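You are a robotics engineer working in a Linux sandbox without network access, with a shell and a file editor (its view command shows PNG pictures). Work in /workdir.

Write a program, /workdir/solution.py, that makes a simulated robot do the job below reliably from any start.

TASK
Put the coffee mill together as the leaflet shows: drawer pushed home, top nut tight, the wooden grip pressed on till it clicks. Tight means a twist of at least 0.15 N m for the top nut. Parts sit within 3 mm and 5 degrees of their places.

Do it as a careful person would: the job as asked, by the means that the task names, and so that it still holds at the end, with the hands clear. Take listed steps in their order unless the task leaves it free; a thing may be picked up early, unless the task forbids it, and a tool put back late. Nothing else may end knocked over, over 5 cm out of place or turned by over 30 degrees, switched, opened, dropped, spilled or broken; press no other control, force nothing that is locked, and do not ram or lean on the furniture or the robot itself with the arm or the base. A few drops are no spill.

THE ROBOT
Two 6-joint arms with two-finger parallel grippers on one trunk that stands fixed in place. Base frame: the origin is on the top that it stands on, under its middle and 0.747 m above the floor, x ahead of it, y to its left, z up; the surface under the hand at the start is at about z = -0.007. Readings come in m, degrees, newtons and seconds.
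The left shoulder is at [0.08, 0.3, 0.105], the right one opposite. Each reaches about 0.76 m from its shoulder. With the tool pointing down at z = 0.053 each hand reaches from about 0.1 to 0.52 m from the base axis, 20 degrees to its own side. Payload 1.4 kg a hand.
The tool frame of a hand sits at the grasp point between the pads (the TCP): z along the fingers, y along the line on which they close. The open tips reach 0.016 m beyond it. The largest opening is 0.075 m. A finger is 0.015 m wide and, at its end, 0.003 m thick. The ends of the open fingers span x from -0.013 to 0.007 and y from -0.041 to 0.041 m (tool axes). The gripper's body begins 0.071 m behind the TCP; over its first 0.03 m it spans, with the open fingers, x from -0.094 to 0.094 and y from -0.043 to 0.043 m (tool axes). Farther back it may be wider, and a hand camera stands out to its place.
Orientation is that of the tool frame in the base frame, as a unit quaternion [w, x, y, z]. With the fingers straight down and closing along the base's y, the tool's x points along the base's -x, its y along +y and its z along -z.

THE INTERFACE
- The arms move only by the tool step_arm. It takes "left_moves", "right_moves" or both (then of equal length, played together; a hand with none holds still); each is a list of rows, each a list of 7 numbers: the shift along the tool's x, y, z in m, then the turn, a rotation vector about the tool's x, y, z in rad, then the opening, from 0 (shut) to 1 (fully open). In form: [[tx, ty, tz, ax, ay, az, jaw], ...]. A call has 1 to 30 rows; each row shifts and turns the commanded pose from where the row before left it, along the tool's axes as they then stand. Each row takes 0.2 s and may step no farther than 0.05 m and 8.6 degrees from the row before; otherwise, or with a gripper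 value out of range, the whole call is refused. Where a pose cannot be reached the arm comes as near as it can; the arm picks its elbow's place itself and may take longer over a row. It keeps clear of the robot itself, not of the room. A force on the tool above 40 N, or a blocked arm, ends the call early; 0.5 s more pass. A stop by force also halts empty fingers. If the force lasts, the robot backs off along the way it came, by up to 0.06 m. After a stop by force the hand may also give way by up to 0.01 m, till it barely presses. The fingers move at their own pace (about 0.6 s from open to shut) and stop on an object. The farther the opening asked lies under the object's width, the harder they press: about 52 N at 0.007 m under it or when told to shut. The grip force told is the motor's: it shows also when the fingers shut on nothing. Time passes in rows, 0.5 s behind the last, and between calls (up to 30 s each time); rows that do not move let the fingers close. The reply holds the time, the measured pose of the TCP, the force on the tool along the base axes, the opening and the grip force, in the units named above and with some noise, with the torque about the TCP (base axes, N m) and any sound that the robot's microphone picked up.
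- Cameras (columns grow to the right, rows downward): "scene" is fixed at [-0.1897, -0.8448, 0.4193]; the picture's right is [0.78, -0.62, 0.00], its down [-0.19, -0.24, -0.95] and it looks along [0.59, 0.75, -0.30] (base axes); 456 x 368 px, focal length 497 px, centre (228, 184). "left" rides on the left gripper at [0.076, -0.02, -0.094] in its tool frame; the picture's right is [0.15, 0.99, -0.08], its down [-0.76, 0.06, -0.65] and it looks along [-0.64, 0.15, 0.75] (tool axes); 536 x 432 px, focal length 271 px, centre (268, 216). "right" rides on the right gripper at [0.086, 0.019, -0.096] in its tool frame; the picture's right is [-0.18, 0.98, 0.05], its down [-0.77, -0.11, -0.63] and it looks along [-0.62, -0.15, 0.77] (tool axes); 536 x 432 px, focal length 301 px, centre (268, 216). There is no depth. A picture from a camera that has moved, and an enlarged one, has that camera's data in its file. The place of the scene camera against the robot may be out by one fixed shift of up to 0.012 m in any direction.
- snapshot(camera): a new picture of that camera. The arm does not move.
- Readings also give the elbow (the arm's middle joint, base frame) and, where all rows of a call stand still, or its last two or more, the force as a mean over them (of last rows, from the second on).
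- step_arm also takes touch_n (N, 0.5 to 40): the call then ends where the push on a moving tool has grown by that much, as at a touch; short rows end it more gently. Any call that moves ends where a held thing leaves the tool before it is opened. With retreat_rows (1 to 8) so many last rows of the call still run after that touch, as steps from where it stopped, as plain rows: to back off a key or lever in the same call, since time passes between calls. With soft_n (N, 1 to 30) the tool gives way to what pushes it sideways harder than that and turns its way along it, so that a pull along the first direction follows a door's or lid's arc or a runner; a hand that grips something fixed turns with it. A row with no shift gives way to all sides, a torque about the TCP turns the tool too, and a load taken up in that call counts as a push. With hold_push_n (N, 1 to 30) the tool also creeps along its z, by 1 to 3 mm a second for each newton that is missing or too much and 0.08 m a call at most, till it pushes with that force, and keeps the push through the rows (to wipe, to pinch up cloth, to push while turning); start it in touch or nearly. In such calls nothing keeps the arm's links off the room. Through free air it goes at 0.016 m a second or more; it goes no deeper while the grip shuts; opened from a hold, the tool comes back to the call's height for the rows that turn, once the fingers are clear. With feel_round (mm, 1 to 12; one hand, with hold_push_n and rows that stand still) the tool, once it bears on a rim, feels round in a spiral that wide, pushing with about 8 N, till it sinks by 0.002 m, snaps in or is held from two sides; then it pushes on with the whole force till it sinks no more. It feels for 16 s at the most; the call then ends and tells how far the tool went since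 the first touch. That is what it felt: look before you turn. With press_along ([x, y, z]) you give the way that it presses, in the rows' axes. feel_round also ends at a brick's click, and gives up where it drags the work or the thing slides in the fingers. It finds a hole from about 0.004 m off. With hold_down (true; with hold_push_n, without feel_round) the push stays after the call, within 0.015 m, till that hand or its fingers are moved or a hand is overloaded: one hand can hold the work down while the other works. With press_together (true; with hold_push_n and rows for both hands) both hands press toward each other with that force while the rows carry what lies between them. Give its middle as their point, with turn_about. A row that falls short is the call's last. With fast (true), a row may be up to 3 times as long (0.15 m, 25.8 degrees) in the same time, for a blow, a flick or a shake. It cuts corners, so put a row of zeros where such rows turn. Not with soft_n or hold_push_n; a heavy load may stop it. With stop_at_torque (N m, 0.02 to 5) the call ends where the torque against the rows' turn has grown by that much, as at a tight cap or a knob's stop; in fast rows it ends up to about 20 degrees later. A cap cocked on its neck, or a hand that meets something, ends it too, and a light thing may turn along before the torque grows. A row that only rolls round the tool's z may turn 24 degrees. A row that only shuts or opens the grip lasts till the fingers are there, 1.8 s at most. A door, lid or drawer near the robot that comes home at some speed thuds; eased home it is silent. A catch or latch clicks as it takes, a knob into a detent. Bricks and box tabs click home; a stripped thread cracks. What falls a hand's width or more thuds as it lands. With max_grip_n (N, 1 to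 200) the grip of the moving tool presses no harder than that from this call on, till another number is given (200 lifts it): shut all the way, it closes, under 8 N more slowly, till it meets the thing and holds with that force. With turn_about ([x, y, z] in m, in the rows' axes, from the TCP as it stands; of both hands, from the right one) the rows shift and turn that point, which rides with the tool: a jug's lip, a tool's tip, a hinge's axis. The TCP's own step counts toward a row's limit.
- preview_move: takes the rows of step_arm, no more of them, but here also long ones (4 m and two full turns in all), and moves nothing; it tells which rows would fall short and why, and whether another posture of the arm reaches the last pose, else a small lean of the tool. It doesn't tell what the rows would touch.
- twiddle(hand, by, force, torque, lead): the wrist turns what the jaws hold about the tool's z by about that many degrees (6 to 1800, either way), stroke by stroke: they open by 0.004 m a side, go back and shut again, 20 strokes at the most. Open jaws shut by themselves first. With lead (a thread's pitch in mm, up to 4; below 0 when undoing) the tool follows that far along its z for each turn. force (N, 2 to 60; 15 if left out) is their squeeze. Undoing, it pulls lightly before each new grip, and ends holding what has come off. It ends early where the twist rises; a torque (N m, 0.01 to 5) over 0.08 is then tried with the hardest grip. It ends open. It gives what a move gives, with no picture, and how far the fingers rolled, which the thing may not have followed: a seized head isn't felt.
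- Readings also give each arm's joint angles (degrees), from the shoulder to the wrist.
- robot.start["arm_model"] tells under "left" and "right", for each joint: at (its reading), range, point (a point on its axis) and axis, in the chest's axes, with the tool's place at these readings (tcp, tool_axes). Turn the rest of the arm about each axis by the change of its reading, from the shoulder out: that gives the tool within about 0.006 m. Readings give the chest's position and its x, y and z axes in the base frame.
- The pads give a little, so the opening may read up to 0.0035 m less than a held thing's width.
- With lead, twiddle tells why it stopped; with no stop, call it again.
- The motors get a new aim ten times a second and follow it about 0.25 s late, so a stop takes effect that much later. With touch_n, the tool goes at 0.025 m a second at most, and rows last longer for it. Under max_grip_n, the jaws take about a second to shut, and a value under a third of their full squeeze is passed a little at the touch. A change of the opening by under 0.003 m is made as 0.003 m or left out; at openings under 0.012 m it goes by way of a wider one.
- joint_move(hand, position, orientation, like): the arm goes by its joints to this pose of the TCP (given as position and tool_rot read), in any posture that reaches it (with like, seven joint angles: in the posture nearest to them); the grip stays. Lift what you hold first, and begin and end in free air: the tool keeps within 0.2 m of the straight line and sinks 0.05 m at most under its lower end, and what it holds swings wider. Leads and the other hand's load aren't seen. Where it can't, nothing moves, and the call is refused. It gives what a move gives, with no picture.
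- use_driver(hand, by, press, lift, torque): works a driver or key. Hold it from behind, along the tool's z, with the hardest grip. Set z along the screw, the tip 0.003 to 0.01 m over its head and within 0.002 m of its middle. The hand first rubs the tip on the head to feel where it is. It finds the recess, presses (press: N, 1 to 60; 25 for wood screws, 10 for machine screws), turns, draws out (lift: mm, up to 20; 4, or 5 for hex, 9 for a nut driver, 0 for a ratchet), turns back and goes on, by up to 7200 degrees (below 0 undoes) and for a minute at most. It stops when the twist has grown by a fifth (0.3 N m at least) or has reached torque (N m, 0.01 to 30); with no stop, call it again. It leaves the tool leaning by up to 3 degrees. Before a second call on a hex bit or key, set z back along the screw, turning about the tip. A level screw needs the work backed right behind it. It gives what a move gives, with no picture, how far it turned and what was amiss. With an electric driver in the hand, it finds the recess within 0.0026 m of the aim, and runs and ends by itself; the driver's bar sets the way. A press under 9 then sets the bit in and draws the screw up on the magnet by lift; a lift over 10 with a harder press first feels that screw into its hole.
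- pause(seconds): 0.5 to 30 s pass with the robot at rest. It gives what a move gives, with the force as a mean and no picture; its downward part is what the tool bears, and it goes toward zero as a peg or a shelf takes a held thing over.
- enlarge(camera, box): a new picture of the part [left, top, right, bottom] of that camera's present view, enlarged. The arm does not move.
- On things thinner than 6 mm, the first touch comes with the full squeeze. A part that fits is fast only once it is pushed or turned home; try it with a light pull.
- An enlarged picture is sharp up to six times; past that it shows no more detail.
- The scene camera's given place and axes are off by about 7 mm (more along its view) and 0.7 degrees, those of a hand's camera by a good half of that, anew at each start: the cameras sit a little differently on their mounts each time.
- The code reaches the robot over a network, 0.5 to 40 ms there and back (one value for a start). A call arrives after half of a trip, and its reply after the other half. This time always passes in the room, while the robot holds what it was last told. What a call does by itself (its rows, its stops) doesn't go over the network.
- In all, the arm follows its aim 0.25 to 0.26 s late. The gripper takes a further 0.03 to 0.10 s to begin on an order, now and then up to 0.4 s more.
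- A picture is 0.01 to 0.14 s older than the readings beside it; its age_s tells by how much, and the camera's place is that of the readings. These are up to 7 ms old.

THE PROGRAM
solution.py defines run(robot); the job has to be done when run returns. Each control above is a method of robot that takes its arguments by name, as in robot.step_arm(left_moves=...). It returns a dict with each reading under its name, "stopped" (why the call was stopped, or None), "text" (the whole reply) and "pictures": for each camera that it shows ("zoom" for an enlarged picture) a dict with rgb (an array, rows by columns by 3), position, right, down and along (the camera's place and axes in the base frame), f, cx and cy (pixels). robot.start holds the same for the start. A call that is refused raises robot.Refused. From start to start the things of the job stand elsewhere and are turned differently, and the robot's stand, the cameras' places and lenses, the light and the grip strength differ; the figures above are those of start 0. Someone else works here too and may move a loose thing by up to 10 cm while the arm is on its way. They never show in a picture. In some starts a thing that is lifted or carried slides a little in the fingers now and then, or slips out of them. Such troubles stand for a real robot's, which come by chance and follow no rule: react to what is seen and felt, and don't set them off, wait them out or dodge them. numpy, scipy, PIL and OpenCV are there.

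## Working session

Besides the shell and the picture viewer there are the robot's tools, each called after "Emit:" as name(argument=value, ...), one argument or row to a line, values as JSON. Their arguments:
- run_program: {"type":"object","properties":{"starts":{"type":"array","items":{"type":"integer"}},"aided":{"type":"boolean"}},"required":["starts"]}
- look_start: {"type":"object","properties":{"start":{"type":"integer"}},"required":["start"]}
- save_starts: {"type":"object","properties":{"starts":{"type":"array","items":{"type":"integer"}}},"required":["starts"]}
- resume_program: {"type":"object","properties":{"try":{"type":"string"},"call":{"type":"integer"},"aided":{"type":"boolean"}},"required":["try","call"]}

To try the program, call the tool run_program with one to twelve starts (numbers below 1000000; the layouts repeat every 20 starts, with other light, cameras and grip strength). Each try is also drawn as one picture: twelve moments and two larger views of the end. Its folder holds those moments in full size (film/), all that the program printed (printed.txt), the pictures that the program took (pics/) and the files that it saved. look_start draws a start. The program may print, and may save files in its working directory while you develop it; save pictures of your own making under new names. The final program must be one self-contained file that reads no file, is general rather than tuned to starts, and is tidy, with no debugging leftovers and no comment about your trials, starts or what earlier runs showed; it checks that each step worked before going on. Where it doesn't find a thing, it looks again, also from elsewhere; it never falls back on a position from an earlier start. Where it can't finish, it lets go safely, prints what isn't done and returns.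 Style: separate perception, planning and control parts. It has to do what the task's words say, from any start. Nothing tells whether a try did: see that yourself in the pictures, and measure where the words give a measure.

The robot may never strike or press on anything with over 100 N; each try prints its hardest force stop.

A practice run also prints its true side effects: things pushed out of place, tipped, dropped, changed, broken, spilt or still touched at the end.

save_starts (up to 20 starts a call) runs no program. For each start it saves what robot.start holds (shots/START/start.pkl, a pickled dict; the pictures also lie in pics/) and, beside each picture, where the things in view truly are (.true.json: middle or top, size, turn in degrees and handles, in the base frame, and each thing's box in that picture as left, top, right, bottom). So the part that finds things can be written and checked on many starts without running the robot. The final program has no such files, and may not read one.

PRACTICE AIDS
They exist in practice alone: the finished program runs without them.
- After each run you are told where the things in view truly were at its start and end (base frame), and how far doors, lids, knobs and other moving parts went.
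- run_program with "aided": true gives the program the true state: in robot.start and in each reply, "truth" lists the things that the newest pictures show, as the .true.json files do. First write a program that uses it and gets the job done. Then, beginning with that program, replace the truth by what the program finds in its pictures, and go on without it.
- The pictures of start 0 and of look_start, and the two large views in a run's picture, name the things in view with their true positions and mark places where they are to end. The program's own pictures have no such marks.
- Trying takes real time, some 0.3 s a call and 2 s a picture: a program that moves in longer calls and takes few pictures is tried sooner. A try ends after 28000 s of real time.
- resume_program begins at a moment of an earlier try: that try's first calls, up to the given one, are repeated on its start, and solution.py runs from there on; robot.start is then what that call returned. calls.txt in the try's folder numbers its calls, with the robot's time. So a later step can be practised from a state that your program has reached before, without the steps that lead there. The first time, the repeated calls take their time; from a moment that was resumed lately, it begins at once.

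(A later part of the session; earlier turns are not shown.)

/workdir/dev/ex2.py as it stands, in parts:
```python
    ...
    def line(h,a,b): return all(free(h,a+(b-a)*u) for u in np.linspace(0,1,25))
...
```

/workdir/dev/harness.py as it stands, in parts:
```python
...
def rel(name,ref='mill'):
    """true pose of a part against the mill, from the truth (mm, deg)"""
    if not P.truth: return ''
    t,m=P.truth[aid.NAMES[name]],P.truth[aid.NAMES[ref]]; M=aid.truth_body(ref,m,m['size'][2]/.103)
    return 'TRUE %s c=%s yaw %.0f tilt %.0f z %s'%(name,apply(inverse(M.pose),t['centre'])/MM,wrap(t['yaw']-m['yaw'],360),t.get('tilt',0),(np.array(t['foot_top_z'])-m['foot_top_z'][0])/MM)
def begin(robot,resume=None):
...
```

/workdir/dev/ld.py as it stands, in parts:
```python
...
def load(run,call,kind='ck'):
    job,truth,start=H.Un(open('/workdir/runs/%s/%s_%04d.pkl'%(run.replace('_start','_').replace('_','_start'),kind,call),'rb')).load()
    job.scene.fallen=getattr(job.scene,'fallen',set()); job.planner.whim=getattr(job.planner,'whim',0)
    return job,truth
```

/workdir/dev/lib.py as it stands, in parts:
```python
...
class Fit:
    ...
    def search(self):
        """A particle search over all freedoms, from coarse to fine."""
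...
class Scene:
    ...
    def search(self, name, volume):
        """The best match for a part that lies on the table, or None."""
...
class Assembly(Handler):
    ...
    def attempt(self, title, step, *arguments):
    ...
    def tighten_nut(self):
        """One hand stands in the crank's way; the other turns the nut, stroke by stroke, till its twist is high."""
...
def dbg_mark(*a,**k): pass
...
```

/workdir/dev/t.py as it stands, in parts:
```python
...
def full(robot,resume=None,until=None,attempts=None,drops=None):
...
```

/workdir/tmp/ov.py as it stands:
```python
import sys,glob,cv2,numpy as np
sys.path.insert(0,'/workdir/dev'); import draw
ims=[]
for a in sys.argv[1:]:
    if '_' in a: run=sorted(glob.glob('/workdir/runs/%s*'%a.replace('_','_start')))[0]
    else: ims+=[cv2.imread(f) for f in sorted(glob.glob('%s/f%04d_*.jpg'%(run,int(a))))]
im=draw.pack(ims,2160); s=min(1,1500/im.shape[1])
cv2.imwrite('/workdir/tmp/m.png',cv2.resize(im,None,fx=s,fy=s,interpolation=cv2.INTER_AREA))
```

```bash
cd /workdir && grep -E "stroke|placed nut|seat nut| crank [-0-9]|flats|placed crank" runs/046_start124/log.txt | grep -v " fit " | sed -E 's/TRUE//g; s/ +/ /g' | cut -c1-150;  grep -E "placed nut|seat nut" runs/049_start124/log.txt | cut -c1-150
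```

```text
72 70s search crank 0.68 [ 464.5 -412.2 11.9 0. ]
430 530s flats 42.66 shaft c=[ -0.5 0.1 130. ] yaw 42 tilt 1 z [ 59. 201.]
475 578s placed crank [1.6 1.5 2.7] crank c=[-10.6 40.6 190. ] yaw 102 tilt 7 z [170. 210.]
515 621s seat nut [ 2.4 -0.3 0.7] nut c=[ -2.4 -1.1 206. ] yaw -180 tilt 1 z [196. 215.]
519 624s placed nut [ 1.5 -0.4 0.3] nut c=[ -1.9 -0.3 206. ] yaw -180 tilt 1 z [196. 215.]
524 630s crank 103.16 crank c=[-10.6 40.6 190. ] yaw 103 tilt 6 z [171. 210.]
541 686s stroke 1 0.00 [ 1.6 -0.9 0.7] nut c=[ -0.5 0.1 206. ] yaw 77 tilt 0 z [196. 215.] 0.05
551 699s stroke 2 0.05 [ 2.8 -0.5 0.7] nut c=[ -1.9 -0.3 206. ] yaw -27 tilt 1 z [196. 215.] 0.05
557 733s stroke 3 0.07 [ 2.8 -0.7 0.7] nut c=[ -2.7 0.2 206. ] yaw -130 tilt 1 z [196. 215.] 0.05
564 747s stroke 4 0.07 [ 2.8 -1. 0.7] nut c=[ -2.7 0.2 205. ] yaw 130 tilt 1 z [196. 215.] 0.05
570 759s stroke 5 0.06 [ 2.8 -1.3 0.7] nut c=[ -2.7 0.2 205. ] yaw 28 tilt 1 z [196. 215.] 0.05
580 773s stroke 6 0.05 [ 2.9 -1.1 1.2] nut c=[ -2.2 1.1 205. ] yaw -71 tilt 1 z [195. 214.] 0.05
586 787s stroke 7 0.06 [ 2.9 -1.4 1.2] nut c=[ -2.2 1.1 204. ] yaw -171 tilt 1 z [195. 214.] 0.05
593 800s stroke 8 0.06 [ 2.9 -1.7 1.2] nut c=[ -2.2 1.1 204. ] yaw 89 tilt 1 z [195. 214.] 0.05
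599 813s stroke 9 0.03 [ 2.9 -1.9 1.2] nut c=[ -2.2 1.1 204. ] yaw -12 tilt 1 z [195. 213.] 0.05
607 825s stroke 10 0.07 [ 2.9 -2. 1.1] nut c=[ -2.2 1.1 204. ] yaw -113 tilt 1 z [194. 213.] 0.05
613 839s stroke 11 -0.01 [ 2.9 -2.3 1.1] nut c=[ -2.2 1.1 203. ] yaw 146 tilt 1 z [194. 213.] 0.05
619 851s stroke 12 0.05 [ 2.9 -2.5 1.1] nut c=[ -2.7 0.2 203. ] yaw 47 tilt 1 z [194. 213.] 0.05
625 864s stroke 13 0.03 [ 2.9 -2.8 1.1] nut c=[ -2.2 1.1 203. ] yaw -53 tilt 1 z [193. 212.] 0.05
633 876s stroke 14 0.03 [ 2.3 -3.3 1.2] nut c=[ -2.2 1.1 203. ] yaw -154 tilt 1 z [193. 212.] 0.05
639 890s stroke 15 0.06 [ 2.3 -3.6 1.2] nut c=[ -1.9 -0.3 202. ] yaw 106 tilt 1 z [193. 212.] 0.05
646 903s stroke 16 0.03 [ 2.3 -3.9 1.2] nut c=[ -1.9 -0.3 202. ] yaw 5 tilt 1 z [193. 211.] 0.05
652 916s stroke 17 0.06 [ 2.3 -4.1 1.2] nut c=[ -2.7 0.2 202. ] yaw -97 tilt 1 z [192. 211.] 0.05
660 928s stroke 18 0.04 [ 2. -4.1 1.2] nut c=[ -2.7 0.2 202. ] yaw 162 tilt 1 z [192. 211.] 0.05
667 943s stroke 19 0.06 [ 2. -4.4 1.2] nut c=[ -2.2 1.1 201. ] yaw 62 tilt 1 z [192. 211.] 0.05
673 955s stroke 20 0.05 [ 2. -4.6 1.2] nut c=[ -2.7 0.2 201. ] yaw -40 tilt 1 z [192. 210.] 0.05
679 968s stroke 21 0.08 [ 2. -4.9 1.2] nut c=[ -2.7 0.2 201. ] yaw -142 tilt 1 z [191. 210.] 0.05
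687 980s stroke 22 0.04 [ 1.8 -5.3 1.2] nut c=[ -2.7 0.2 200. ] yaw 116 tilt 1 z [191. 210.] 0.05
693 994s stroke 23 0.05 [ 1.8 -5.6 1.2] nut c=[ -2.2 1.1 200. ] yaw 15 tilt 1 z [191. 210.] 0.05
699 1006s stroke 24 0.09 [ 1.8 -5.9 1.2] nut c=[ -1.4 0.6 200. ] yaw -86 tilt 1 z [191. 209.] 0.05
720 1039s stroke 25 0.28 [ 2.6 -5.8 1.1] nut c=[ -0.4 2.3 200. ] yaw 171 tilt 1 z [191. 209.] 0.05
740 1071s stroke 26 0.39 [ 2.5 -5.9 0.9] nut c=[ -0.9 1.5 200. ] yaw 85 tilt 1 z [191. 209.] 0.05
750 1084s stroke 27 0.42 [ 2.6 -5.6 3.2] nut c=[ -2.2 1.1 200. ] yaw 75 tilt 1 z [191. 209.] 0.05
756 1097s crank 165.98 crank c=[-41.5 11.1 192. ] yaw 165 tilt 1 z [177. 207.]
758 1097s placed nut [ 1.3 -6.1 1.1] nut c=[ -2.2 1.1 200. ] yaw 76 tilt 1 z [191. 209.]
762 1118s crank 166.10 crank c=[-41.5 11.1 192. ] yaw 165 tilt 1 z [177. 207.]
775 1156s crank 165.54 crank c=[-41.5 11.1 192. ] yaw 165 tilt 1 z [177. 207.]
312 388s seat nut [5.  0.  2.3] TRUE nut c=[  1.5  -4.5 206. ] yaw -179 tilt 2 z [196. 215.]
316 390s placed nut [ 5.1 -0.1  2.3] TRUE nut c=[  1.5  -4.5 206. ] yaw -179 tilt 2 z [196. 215.]
```

```bash
cd /workdir && cat > tmp/h2.py <<'EOF'
import sys,re,glob
import numpy as np, cv2
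img=np.full((700,1400,3),255,np.uint8)
X=lambda a:int((a-1800)*1.7); Y=lambda t:int(650-t*800)
for a in range(1800,2620,60): cv2.line(img,(X(a),0),(X(a),700),(220,220,220)); cv2.putText(img,str(a),(X(a),690),0,.5,0)
for t in np.arange(0,.8,.1): cv2.line(img,(0,Y(t)),(1400,Y(t)),(220,220,220))
cols=[(255,0,0),(0,160,0),(0,0,255),(200,0,200),(0,160,200),(200,160,0),(0,0,0),(120,120,120)]
for i,d in enumerate(sys.argv[1:]):
  d=glob.glob('/workdir/runs/'+d.replace('_','_start'))[0]
  nut=crank=None; tot=0; pts=[]; ctot=0
  for l in open(d+'/log.txt'):
    w=l.split()
    n=re.search(r'TRUE nut .*?yaw (-?\d+)',l); c=re.search(r'TRUE crank .*?yaw (-?\d+)',l)
    if n:
        y=int(n[1])
        if w[2] in('stroke','hard'): tot+=(nut-y+90)%360-90
        nut=y
    if c:
        y=int(c[1])
        if tot and crank is not None: ctot+=(crank-y+20)%360-20
        crank=y
    if w[2]=='hard': pts.append((tot-ctot,float(w[4])))
  print(d[-12:],ctot,pts[0],pts[-1])
  cv2.polylines(img,[np.array([(X(a),Y(t)) for a,t in pts])],False,cols[i%8],2); cv2.putText(img,d[-12:],(20,30+20*i),0,.6,cols[i%8],2)
cv2.imwrite('tmp/m.png',img)
EOF
python3 tmp/h2.py 046_119 046_121 046_122 046_123 046_124 045_116 049_124
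```

```text
046_start119 262 (1580, 0.05) (1948, 0.4)
046_start121 131 (2334, 0.07) (2551, 0.4)
046_start122 266 (2271, 0.04) (2780, 0.46)
046_start123 246 (1473, 0.07) (2082, 0.46)
046_start124 298 (2138, 0.13) (2326, 0.42)Traceback (most recent call last):
  File "/workdir/tmp/h2.py", line 16, in <module>
    if w[2] in('stroke','hard'): tot+=(nut-y+90)%360-90
                                       ~~~^~
TypeError: unsupported operand type(s) for -: 'NoneType' and 'int'
```

View /workdir/tmp/m.png

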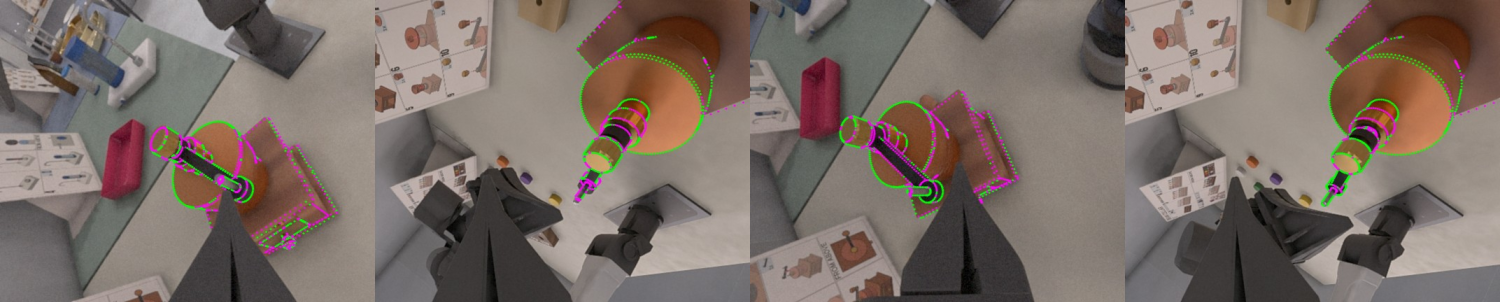

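```bash
cd /workdir && sed -i 's/(a-1800)\*1.7/(a-1600)*1.1/; s/range(1800,2620,60)/range(1600,2900,100)/' tmp/h2.py && python3 tmp/h2.py 046_119 046_121 046_122 046_123 046_124 049_124; for s in 119 121 122 123 124; do grep -E "placed nut|flats" runs/046_start$s/log.txt | cut -c1-140; done
```

```text
046_start119 262 (1580, 0.05) (1948, 0.4)
046_start121 131 (2334, 0.07) (2551, 0.4)
046_start122 266 (2271, 0.04) (2780, 0.46)
046_start123 246 (1473, 0.07) (2082, 0.46)
046_start124 298 (2138, 0.13) (2326, 0.42)
049_start124 1372 (1866, 0.03) (2124, 0.13)
457 576s flats 7.87 TRUE shaft c=[  0.5   0.1 131. ] yaw -174 tilt 0 z [ 60. 202.]
539 666s placed nut [ 0.6 -1.7  0.7] TRUE nut c=[ -0.7  -1.8 205. ] yaw 97 tilt 1 z [196. 215.]
782 1117s placed nut [ 2.5 -6.3  1.1] TRUE nut c=[  0.9   1.5 201. ] yaw 41 tilt 1 z [191. 210.]
460 553s flats 57.38 TRUE shaft c=[  0.5   0.1 128. ] yaw -121 tilt 0 z [ 58. 198.]
550 648s placed nut [1.2 0.  0.9] TRUE nut c=[  1.   -0.8 203. ] yaw -110 tilt 1 z [194. 212.]
799 1138s placed nut [ 0.6 -5.9  1.1] TRUE nut c=[ -0.2  -2.7 197. ] yaw 88 tilt 1 z [187. 206.]
425 558s flats 0.71 TRUE shaft c=[ -0.5   0.1 126. ] yaw -118 tilt 1 z [ 58. 194.]
514 646s placed nut [1.4 0.6 1. ] TRUE nut c=[  0.5   1.8 199. ] yaw -117 tilt 1 z [190. 208.]
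836 1251s placed nut [ 1.  -5.6  0.9] TRUE nut c=[ -2.2   1.1 193. ] yaw 77 tilt 1 z [184. 202.]
469 560s flats 0.78 TRUE shaft c=[ -0.3  -0.4 131.5] yaw 59 tilt 0 z [ 60. 203.]
558 665s placed nut [ 1.2 -0.9  1.1] TRUE nut c=[  0.5   0.1 206.5] yaw -131 tilt 0 z [197. 216.]
839 1206s placed nut [ 0.6 -6.   1.2] TRUE nut c=[ -2.2   0.8 201.5] yaw 61 tilt 1 z [192. 211.]
430 530s flats 42.66 TRUE shaft c=[ -0.5   0.1 130. ] yaw 42 tilt 1 z [ 59. 201.]
519 624s placed nut [ 1.5 -0.4  0.3] TRUE nut c=[ -1.9  -0.3 206. ] yaw -180 tilt 1 z [196. 215.]
758 1097s placed nut [ 1.3 -6.1  1.1] TRUE nut c=[ -2.2   1.1 200. ] yaw 76 tilt 1 z [191. 209.]
```

View /workdir/tmp/m.png

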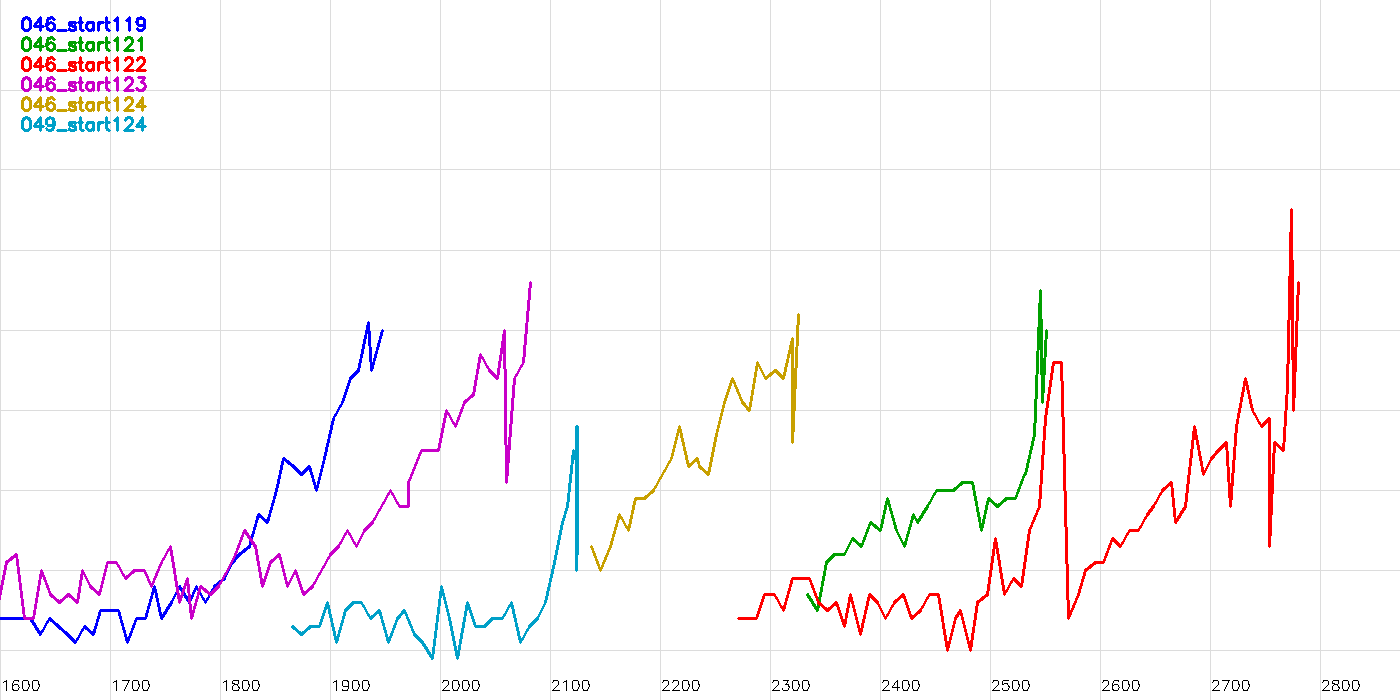

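```bash
cd /workdir && cat src/21_shapes.py; cp solution.py tmp/exp2.py; cat > solution.py <<'EOF'
import sys; sys.path.insert(0,'/workdir/dev')
from t import *
def run(robot):
    P,job=H.begin(robot,('046_start124',324))
    lib.dbg_true=lambda n: rel(n)+(' '+rel('shaft') if n=='crank' else '')
    lib.TIGHT=0.45
    try:
        job.attempt('crank',job.mount,'crank')
        job.attempt('nut',job.mount,'nut')
        dbg_mark(job,'tighten')
        job.tighten_nut()
    except Trouble as e: print(e)
EOF
```

```text
SHAPES = {
    "mill": Shape(
        Block((-62.7, 62.7), (-54, 62.7), (3.5, 13), 2.5),
        *(Lathe([(0, 0), (7, 0), (7, 3.5), (0, 3.5)], (x, y, 0)) for x in (-47, 47) for y in (-42, 47)),
        Block((-60.8, 60.8), (-60.8, 60.8), (79, 90), 2.5, bore=31),
        Block((-53, -29.5), (-53, 53), (13, 79)),
        Block((29.5, 53), (-53, 53), (13, 79)),
        Block((-29.5, 29.5), (-53, -44), (49, 79)),
        Block((-29.5, 29.5), (44, 53), (13, 79)),
        Lathe([(16, 79), (32, 79), (32, 90), (29.3, 90), (29.3, 101), (27.4, 103), (22.1, 103), (21, 101.9),
               (21, 90), (16, 90)], slot=4.5),
        Block((-29.5, 29.5), (-8, 8), (58, 68), bore=5.5),
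        Lathe([(3.9, 58), (7, 58), (7, 68), (3.9, 68)])),
    "drawer": Shape(
        Block((-28.5, 28.5), (0, 7.3), (0, 34.7)),
        *(prism([(23.8 * side, 7.3), (28.3 * side, 7.3), (28.3 * side, 91), (26.3 * side, 96.8),
                 (23.8 * side, 96.8)], (0, 32.8)) for side in (1, -1)),
        Block((-23.8, 23.8), (92.1, 96.8), (0, 31)),
        Block((-23.8, 23.8), (7.3, 92.1), (0, 3.8)),
        Lathe([(0, 0), (3.2, 0), (3.2, 5), (7.4, 9.6), (7.4, 14.4), (4.5, 17.4), (0, 17.4)], (0, 0, 18.5), np.pi / 2)),
    "holder": Shape(Block((-28.6, 28.6), (-28.6, 28.6), (0, 24.7), 1.5)),
    "shaft": Shape(
        Lathe([(0, 0), (3, 0), (3, 20.7), (13.2, 20.7), (13.2, 24), (5.6, 47.6), (4.8, 47.6), (4.8, 118.5),
               (0, 118.5)]),
        Convex(hexagon(7.6, (118.5, 127.4)) + hexagon(5.5, (129.9,))),
        Lathe([(0, 129.9), (2.9, 129.9), (2.9, 138.4), (1.9, 140), (0, 140)])),
    "ring": Shape(
        Lathe([(15, 0), (20.6, 0), (20.6, 21), (17.6, 21), (12.9, 2.6)]),
        Block((20, 27.5), (-2.6, 2.6), (3, 11)),
        Block((-27.5, -20), (-2.6, 2.6), (3, 11))),
    "hopper": Shape(
        Lathe([(30.3, 0), (33.7, 0), (33.7, 22.7), (39.1, 33), (42, 46), (42.9, 61), (40.8, 61), (40, 46), (37.1, 34),
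               (30.3, 23)]),
        Lathe([(5.4, 39), (9.9, 39), (9.9, 50), (5.4, 50)])),
    "lid": Shape(Lathe([(5.5, 5.8), (37, 5.8), (37, 0), (39.5, 0), (39.5, 5.8), (43.7, 5.8), (43.7, 8.7), (11.4, 8.7),
                        (11.4, 22), (5.5, 22)])),
    "collar": Shape(Lathe([(5.2, 0), (14, 0), (14, 10.7), (6.3, 10.7), (5.2, 9.6)])),
    "crank": Shape(
        Lathe([(4.2, 0), (10.5, 0), (10.5, 11.2), (4.2, 11.2)]),
        Block((9, 74), (-5.5, 5.5), (0.3, 7.3), 0.8),
        Lathe([(0, 0), (8.3, 0), (8.3, 8.1), (2.9, 8.1), (2.9, 25.7), (1.8, 27.5), (0, 27.5)], (80.2, 0, 0))),
    "nut": Shape(Lathe([(0, 0), (8, 0), (8, 4.6), (11.7, 4.6), (11.7, 15.8), (10.1, 18.1), (0, 18.1)])),
    "grip": Shape(Lathe([(0, 0), (8.5, 0), (8.1, 6), (11.5, 14), (12.9, 19.5), (13, 26), (10.2, 31.5), (5.2, 34.4),
                         (0, 34.4)])),
}
ROUND = ("hopper", "lid", "collar", "nut")  # parts that look the same from every side
```

Emit:
resume_program(
  try="046_start124",
  call=324,
  aided=true,
)

```text
start 124: the program ran to its end; ended at 988 s after 335 calls; force stops 0; side effects: none; picture: runs/050_start124/film.png
truly, at the start (base frame, m): mill body middle [0.225, -0.097, 0.044], turned 3.0 degrees; mill drawer middle [0.262, 0.084, 0.009], turned -67.0 degrees; burr shaft middle [0.418, -0.194, 0.068], turned -130.0 degrees; ring burr middle [0.281, -0.294, 0.002], turned -36.0 degrees; copper hopper middle [0.389, 0.242, 0.022], turned 164.0 degrees; hopper lid middle [0.424, 0.004, 0.003], turned -70.0 degrees; thrust collar middle [0.408, -0.27, -0.003], turned -62.0 degrees; crank middle [0.464, -0.414, 0.006], turned 3.0 degrees; top nut middle [0.341, -0.266, 0.001], turned 165.0 degrees; crank grip middle [0.337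, -0.183, 0.004], turned -108.0 degrees; tube cap middle [0.485, 0.323, 0.0], turned -87.0 degrees; burr holder middle [0.418, -0.194, 0.004], turned -82.0 degrees; tube cap middle [0.415, 0.401, 0.0], turned -107.0 degrees; tube cap middle [0.549, 0.326, 0.0], turned -119.0 degrees; tube cap middle [0.395, 0.463, 0.0], turned -110.0 degrees; tube cap middle [0.498, 0.462, 0.0], turned -118.0 degrees
truly, at the end (base frame, m): mill body middle [0.27, -0.033, 0.044], turned -60.0 degrees; mill drawer middle [0.258, -0.04, 0.021], turned -60.0 degrees; burr shaft middle [0.269, -0.032, 0.122], turned 17.0 degrees; ring burr middle [0.269, -0.033, 0.093], turned -60.0 degrees; copper hopper middle [0.269, -0.032, 0.113], turned 131.0 degrees; hopper lid middle [0.424, 0.004, 0.003], turned -70.0 degrees; thrust collar middle [0.408, -0.27, -0.003], turned -62.0 degrees; crank middle [0.26, 0.009, 0.184], turned 102.0 degrees; top nut middle [0.268, -0.03, 0.192], turned 51.0 degrees; crank grip middle [0.343, -0.185, 0.004], turned -44.0 degrees; burr holder middle [0.42, -0.195, 0.004], turned -82.0 degrees; tube cap middle [0.305, 0.366, 0.0], turned -141.0 degrees; leaflet middle [0.631, -0.082, 0.134], turned -96.0 degrees
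```

```bash
cd /workdir && python3 - <<'EOF'
import re
nut=None;tot=0;sh=None;st=0
for l in open('runs/050_start124/log.txt'):
    w=l.split()
    n=re.search(r'TRUE nut .*?yaw (-?\d+)',l); c=re.search(r'TRUE crank .*?yaw (-?\d+) tilt (\d+)',l); s=re.search(r'TRUE shaft .*?yaw (-?\d+).*z (.*)',l)
    if n:
        y=int(n[1])
        if w[2] in('stroke','hard'): tot+=(nut-y+90)%360-90
        nut=y
    if c and s: print(w[0],w[2],w[3],w[4][:5],'nut',tot,'crank',c[1],'tilt',c[2],'shaft',s[1],s[2],'s-n',(int(s[1])-(nut or 0))%360,'c-s',(int(c[1])-int(s[1]))%360)
    if 'TEXT' in l: print(l.strip()[:200])
EOF
```

```text
362 gate [ 0.9 nut 0 crank 104 tilt 3 shaft 42 [ 59. 201.] s-n 42 c-s 62
367 seat crank [ nut 0 crank 104 tilt 1 shaft 43 [ 59. 201.] s-n 43 c-s 61
371 placed crank [0.9 nut 0 crank 104 tilt 6 shaft 44 [ 59. 202.] s-n 44 c-s 60
424 crank 104.49 TRUE nut 0 crank 104 tilt 5 shaft 44 [ 59. 201.] s-n 194 c-s 60
594 hard 1 0.08 nut 2385 crank 167 tilt 1 shaft 97 [ 59. 202.] s-n 112 c-s 70
595 hard 2 0.14 nut 2393 crank 167 tilt 2 shaft 97 [ 59. 202.] s-n 120 c-s 70
596 hard 3 0.10 nut 2401 crank 168 tilt 2 shaft 97 [ 59. 202.] s-n 128 c-s 71
597 hard 4 0.09 nut 2408 crank 168 tilt 2 shaft 97 [ 59. 202.] s-n 135 c-s 71
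598 hard 5 0.12 nut 2416 crank 168 tilt 2 shaft 97 [ 59. 202.] s-n 143 c-s 71
599 hard 6 0.13 nut 2424 crank 168 tilt 2 shaft 97 [ 59. 202.] s-n 151 c-s 71
600 hard 7 0.13 nut 2432 crank 168 tilt 2 shaft 97 [ 59. 202.] s-n 159 c-s 71
601 hard 8 0.15 nut 2440 crank 168 tilt 1 shaft 97 [ 59. 202.] s-n 167 c-s 71
602 hard 9 0.13 nut 2448 crank 168 tilt 1 shaft 97 [ 59. 201.] s-n 175 c-s 71
603 hard 10 0.13 nut 2456 crank 168 tilt 1 shaft 97 [ 59. 201.] s-n 183 c-s 71
604 hard 11 0.17 nut 2463 crank 167 tilt 1 shaft 96 [ 59. 201.] s-n 189 c-s 71
605 hard 12 0.15 nut 2471 crank 167 tilt 1 shaft 96 [ 59. 201.] s-n 197 c-s 71
606 hard 13 0.17 nut 2479 crank 167 tilt 1 shaft 96 [ 59. 201.] s-n 205 c-s 71
615 hard 1 0.19 nut 2486 crank 165 tilt 1 shaft 94 [ 59. 201.] s-n 210 c-s 71
616 hard 2 0.23 nut 2494 crank 167 tilt 1 shaft 95 [ 59. 201.] s-n 219 c-s 72
617 hard 3 0.21 nut 2502 crank 167 tilt 1 shaft 95 [ 59. 201.] s-n 227 c-s 72
618 hard 4 0.25 nut 2510 crank 167 tilt 1 shaft 95 [ 59. 201.] s-n 235 c-s 72
619 hard 5 0.26 nut 2518 crank 167 tilt 1 shaft 95 [ 59. 201.] s-n 243 c-s 72
620 hard 6 0.28 nut 2526 crank 167 tilt 1 shaft 95 [ 59. 202.] s-n 251 c-s 72
621 hard 7 0.26 nut 2533 crank 167 tilt 1 shaft 94 [ 59. 201.] s-n 257 c-s 73
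622 hard 8 0.27 nut 2541 crank 167 tilt 1 shaft 94 [ 59. 202.] s-n 265 c-s 73
623 hard 9 0.28 nut 2549 crank 167 tilt 1 shaft 94 [ 59. 201.] s-n 273 c-s 73
624 hard 10 0.32 nut 2557 crank 167 tilt 1 shaft 93 [ 59. 201.] s-n 280 c-s 74
625 hard 11 0.33 nut 2566 crank 167 tilt 1 shaft 93 [ 59. 201.] s-n 289 c-s 74
626 hard 12 0.32 nut 2573 crank 167 tilt 1 shaft 93 [ 59. 201.] s-n 296 c-s 74
627 hard 13 0.32 nut 2581 crank 167 tilt 1 shaft 93 [ 59. 201.] s-n 304 c-s 74
635 hard 1 0.36 nut 2587 crank 162 tilt 1 shaft 88 [ 59. 202.] s-n 305 c-s 74
636 hard 2 0.41 nut 2596 crank 168 tilt 2 shaft 93 [ 59. 202.] s-n 319 c-s 75
637 hard 3 0.43 nut 2603 crank 168 tilt 2 shaft 92 [ 59. 202.] s-n 325 c-s 76
638 hard 4 0.50 nut 2610 crank 164 tilt 1 shaft 86 [ 59. 202.] s-n 326 c-s 78
646 hard 1 0.41 nut 2615 crank 160 tilt 2 shaft 80 [ 59. 202.] s-n 325 c-s 80
647 hard 2 0.62 nut 2620 crank 160 tilt 2 shaft 76 [ 59. 202.] s-n 326 c-s 84
657 crank 163.00 TRUE nut 2619 crank 162 tilt 1 shaft 77 [ 59. 202.] s-n 326 c-s 85
659 971s TEXT nutgap 0.5
```

```bash
cd /workdir && ls start0/pics shots/0 shots/0/pics runs/046_start124 | grep -v "^f0" | head -60; python3 - <<'EOF'
import json,glob
for f in glob.glob('/workdir/shots/0/**/*.true.json',recursive=True)[:1]:
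    d=json.load(open(f)); 
    for t in (d if isinstance(d,list) else d.get('things',d)): print(t)
EOF
```

```text
runs/046_start124:
calls.txt
ck_0072.pkl
ck_0177.pkl
ck_0196.pkl
ck_0237.pkl
ck_0274.pkl
ck_0324.pkl
ck_0383.pkl
ck_0424.pkl
ck_0475.pkl
ck_0519.pkl
ck_0758.pkl
ck_0768.pkl
ck_0812.pkl
ck_0826.pkl
film
film.png
log.txt
pics
printed.txt
solution.py

shots/0:
pics
start.pkl

shots/0/pics:
000_left.json
000_left.png
000_left.true.json
000_right.json
000_right.png
000_right.true.json
000_scene.json
000_scene.png
000_scene.true.json

start0/pics:
000_left.json
000_left.png
000_right.json
000_right.png
000_scene.json
000_scene.png
{'name': 'mill body', 'centre': [0.412, -0.075, 0.045], 'size': [0.127, 0.125, 0.104], 'yaw': 159.0, 'tilt': 0, 'foot_top_z': [-0.007, 0.096], 'box': [191, 187, 263, 251]}
{'name': 'mill drawer', 'centre': [0.343, 0.163, 0.01], 'size': [0.058, 0.115, 0.035], 'yaw': -42.0, 'tilt': 0, 'foot_top_z': [-0.007, 0.028], 'box': [126, 192, 141, 218]}
{'name': 'burr shaft', 'centre': [0.37, -0.214, 0.069], 'size': [0.028, 0.028, 0.141], 'yaw': -174.0, 'tilt': 0, 'foot_top_z': [-0.001, 0.14], 'box': [245, 192, 260, 255]}
{'name': 'copper hopper', 'centre': [0.199, 0.221, 0.024], 'size': [0.086, 0.086, 0.061], 'yaw': -7.0, 'tilt': 0, 'foot_top_z': [-0.007, 0.054], 'box': [55, 188, 94, 224]}
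{'name': 'hopper lid', 'centre': [0.43, 0.118, 0.004], 'size': [0.088, 0.086, 0.022], 'yaw': -86.0, 'tilt': 0, 'foot_top_z': [-0.007, 0.015], 'box': [182, 201, 195, 216]}
{'name': 'thrust collar', 'centre': [0.252, -0.242, -0.002], 'size': [0.029, 0.027, 0.011], 'yaw': 132.0, 'tilt': 0, 'foot_top_z': [-0.007, 0.004], 'box': [203, 280, 220, 294]}
{'name': 'crank', 'centre': [0.547, -0.366, 0.007], 'size': [0.1, 0.022, 0.028], 'yaw': 50.0, 'tilt': 0, 'foot_top_z': [-0.007, 0.021], 'box': [366, 245, 389, 281]}
{'name': 'top nut', 'centre': [0.186, -0.192, 0.002], 'size': [0.024, 0.024, 0.018], 'yaw': -6.0, 'tilt': 0, 'foot_top_z': [-0.007, 0.011], 'box': [161, 279, 170, 292]}
{'name': 'crank grip', 'centre': [0.44, -0.197, 0.005], 'size': [0.027, 0.027, 0.035], 'yaw': -75.0, 'tilt': 77, 'foot_top_z': [-0.012, 0.022], 'box': [265, 239, 283, 255]}
{'name': 'tube cap', 'centre': [0.43, 0.337, 0.001], 'size': [0.035, 0.035, 0.017], 'yaw': -117.0, 'tilt': 0, 'foot_top_z': [-0.007, 0.01], 'box': [133, 181, 145, 190]}
{'name': 'tube cap', 'centre': [0.35, 0.349, 0.001], 'size': [0.035, 0.035, 0.017], 'yaw': -94.0, 'tilt': 0, 'foot_top_z': [-0.007, 0.01], 'box': [105, 185, 118, 195]}
{'name': 'burr holder', 'centre': [0.37, -0.214, 0.005], 'size': [0.058, 0.058, 0.025], 'yaw': -82.0, 'tilt': 0, 'foot_top_z': [-0.007, 0.018], 'box': [231, 247, 274, 275]}
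{'name': 'tube cap', 'centre': [0.472, 0.397, 0.001], 'size': [0.035, 0.035, 0.017], 'yaw': -89.0, 'tilt': 0, 'foot_top_z': [-0.007, 0.01], 'box': [137, 174, 148, 182]}
{'name': 'tube cap', 'centre': [0.358, 0.425, 0.001], 'size': [0.035, 0.035, 0.017], 'yaw': -103.0, 'tilt': 0, 'foot_top_z': [-0.007, 0.01], 'box': [96, 178, 109, 187]}
{'name': 'tube cap', 'centre': [0.418, 0.435, 0.001], 'size': [0.035, 0.035, 0.017], 'yaw': -97.0, 'tilt': 0, 'foot_top_z': [-0.007, 0.01], 'box': [114, 174, 126, 183]}
{'name': 'tube cap', 'centre': [0.215, 0.449, 0.001], 'size': [0.035, 0.035, 0.017], 'yaw': -136.0, 'tilt': 0, 'foot_top_z': [-0.007, 0.01], 'box': [42, 185, 56, 195]}
```

View /workdir/runs/046_start124/film.png

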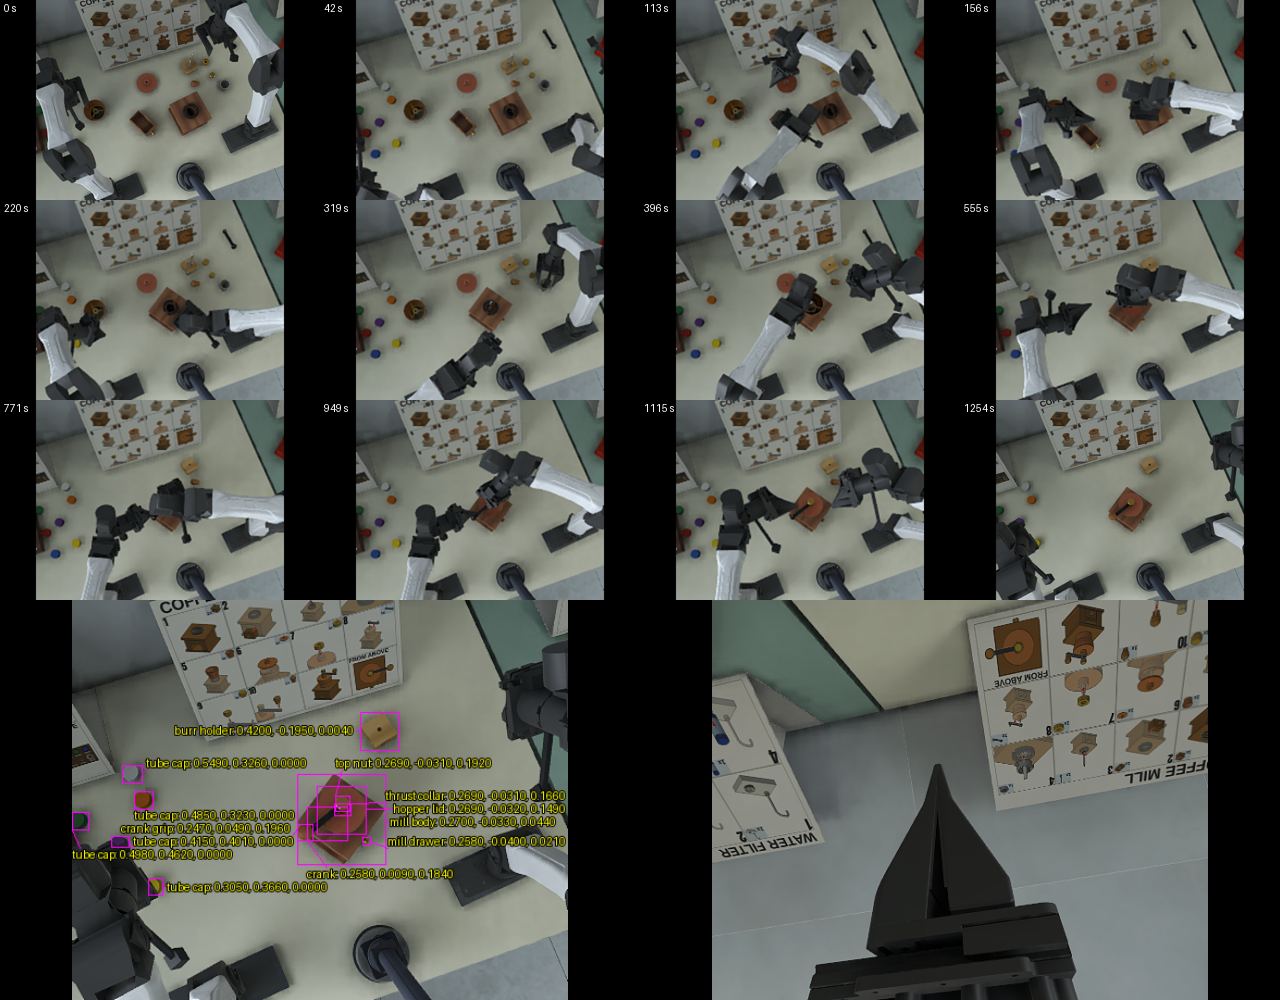

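```bash
cd /workdir
./py tmp/ov.py 046_120 160; ./ev 046_120 125 200 'fit' | cut -c1-220 | head -60
```

```text
127 fit f0127_11_mill mill .69 | [-.8 .2 1. 0 0 0] [.6 .4 .6 -.1 -.1 .1]
127 site [298.4 -.5 1.] -120.00 cost .04 .04 []
130 fit f0130_12_mill mill .74 | [-1.1 -.3 1.2 0 0 -.3] [.4 .4 1.6 0 -.1 0]
130 take drawer left 2.20
131 MOVED copper hopper [.199, .221, .024] [.261, .247, .024] -7.00 -9.00
134 fit f0134_13_drawer drawer .91 | [-.9 -.2 1.5 0 0 -.1] [-1.3 -.7 -.4 -.1 .3 0]
138 fit f0138_14_drawer drawer .90 | [.2 .2 .3 0 0 .2] [-.7 -.7 -.3 -.1 .3 .1]
143 fit f0143_15_drawer drawer .81 | [0 -.6 .1 -.1 0 -.3] [-.5 -1. -.8 -.2 .1 0]
146 fit f0146_16_drawer drawer .90 | [-.1 .3 .2 2.1 .6 .4] [-1.4 -.5 -.8 0 .1 .1]
154 fit f0154_17_drawer drawer .93 | [.2 .2 1.7 0 0 0] [-.8 -.9 -.3 0 .3 .1]
156 fit f0156_18_mill mill .74 | [.2 -1.5 -.7 0 0 .9]
156 take drawer left .00
160 fit f0160_19_drawer drawer .32 | [-2.7 -3.1 1.2 0 0 .1] [-1. -.6 .3 0 .1 .1]
160 TROUBLE the drawer isn't where it was
160 MARK put the drawer in
179 search drawer .54 [342.4 220.7 19.8 .5]
183 fit f0183_20_drawer drawer .78 | [-1.6 -.8 -1.1 -.1 .4 -.5] [-.7 -.5 -.5 0 .3 0]
183 site [297.5 -2.3 1.6] -119.47 cost .08 .08 []
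186 fit f0186_21_mill mill .75 | [-.6 .3 -.1 0 0 -.2] [-1. -.8 .7 .1 -.2 0]
186 take drawer left .00
190 fit f0190_22_drawer drawer .31 | [.6 .3 -.1 -.4 -.5 -.7] [.4 .4 -.2 0 0 -.1]
190 TROUBLE the drawer isn't where it was
190 MARK put the drawer in
```

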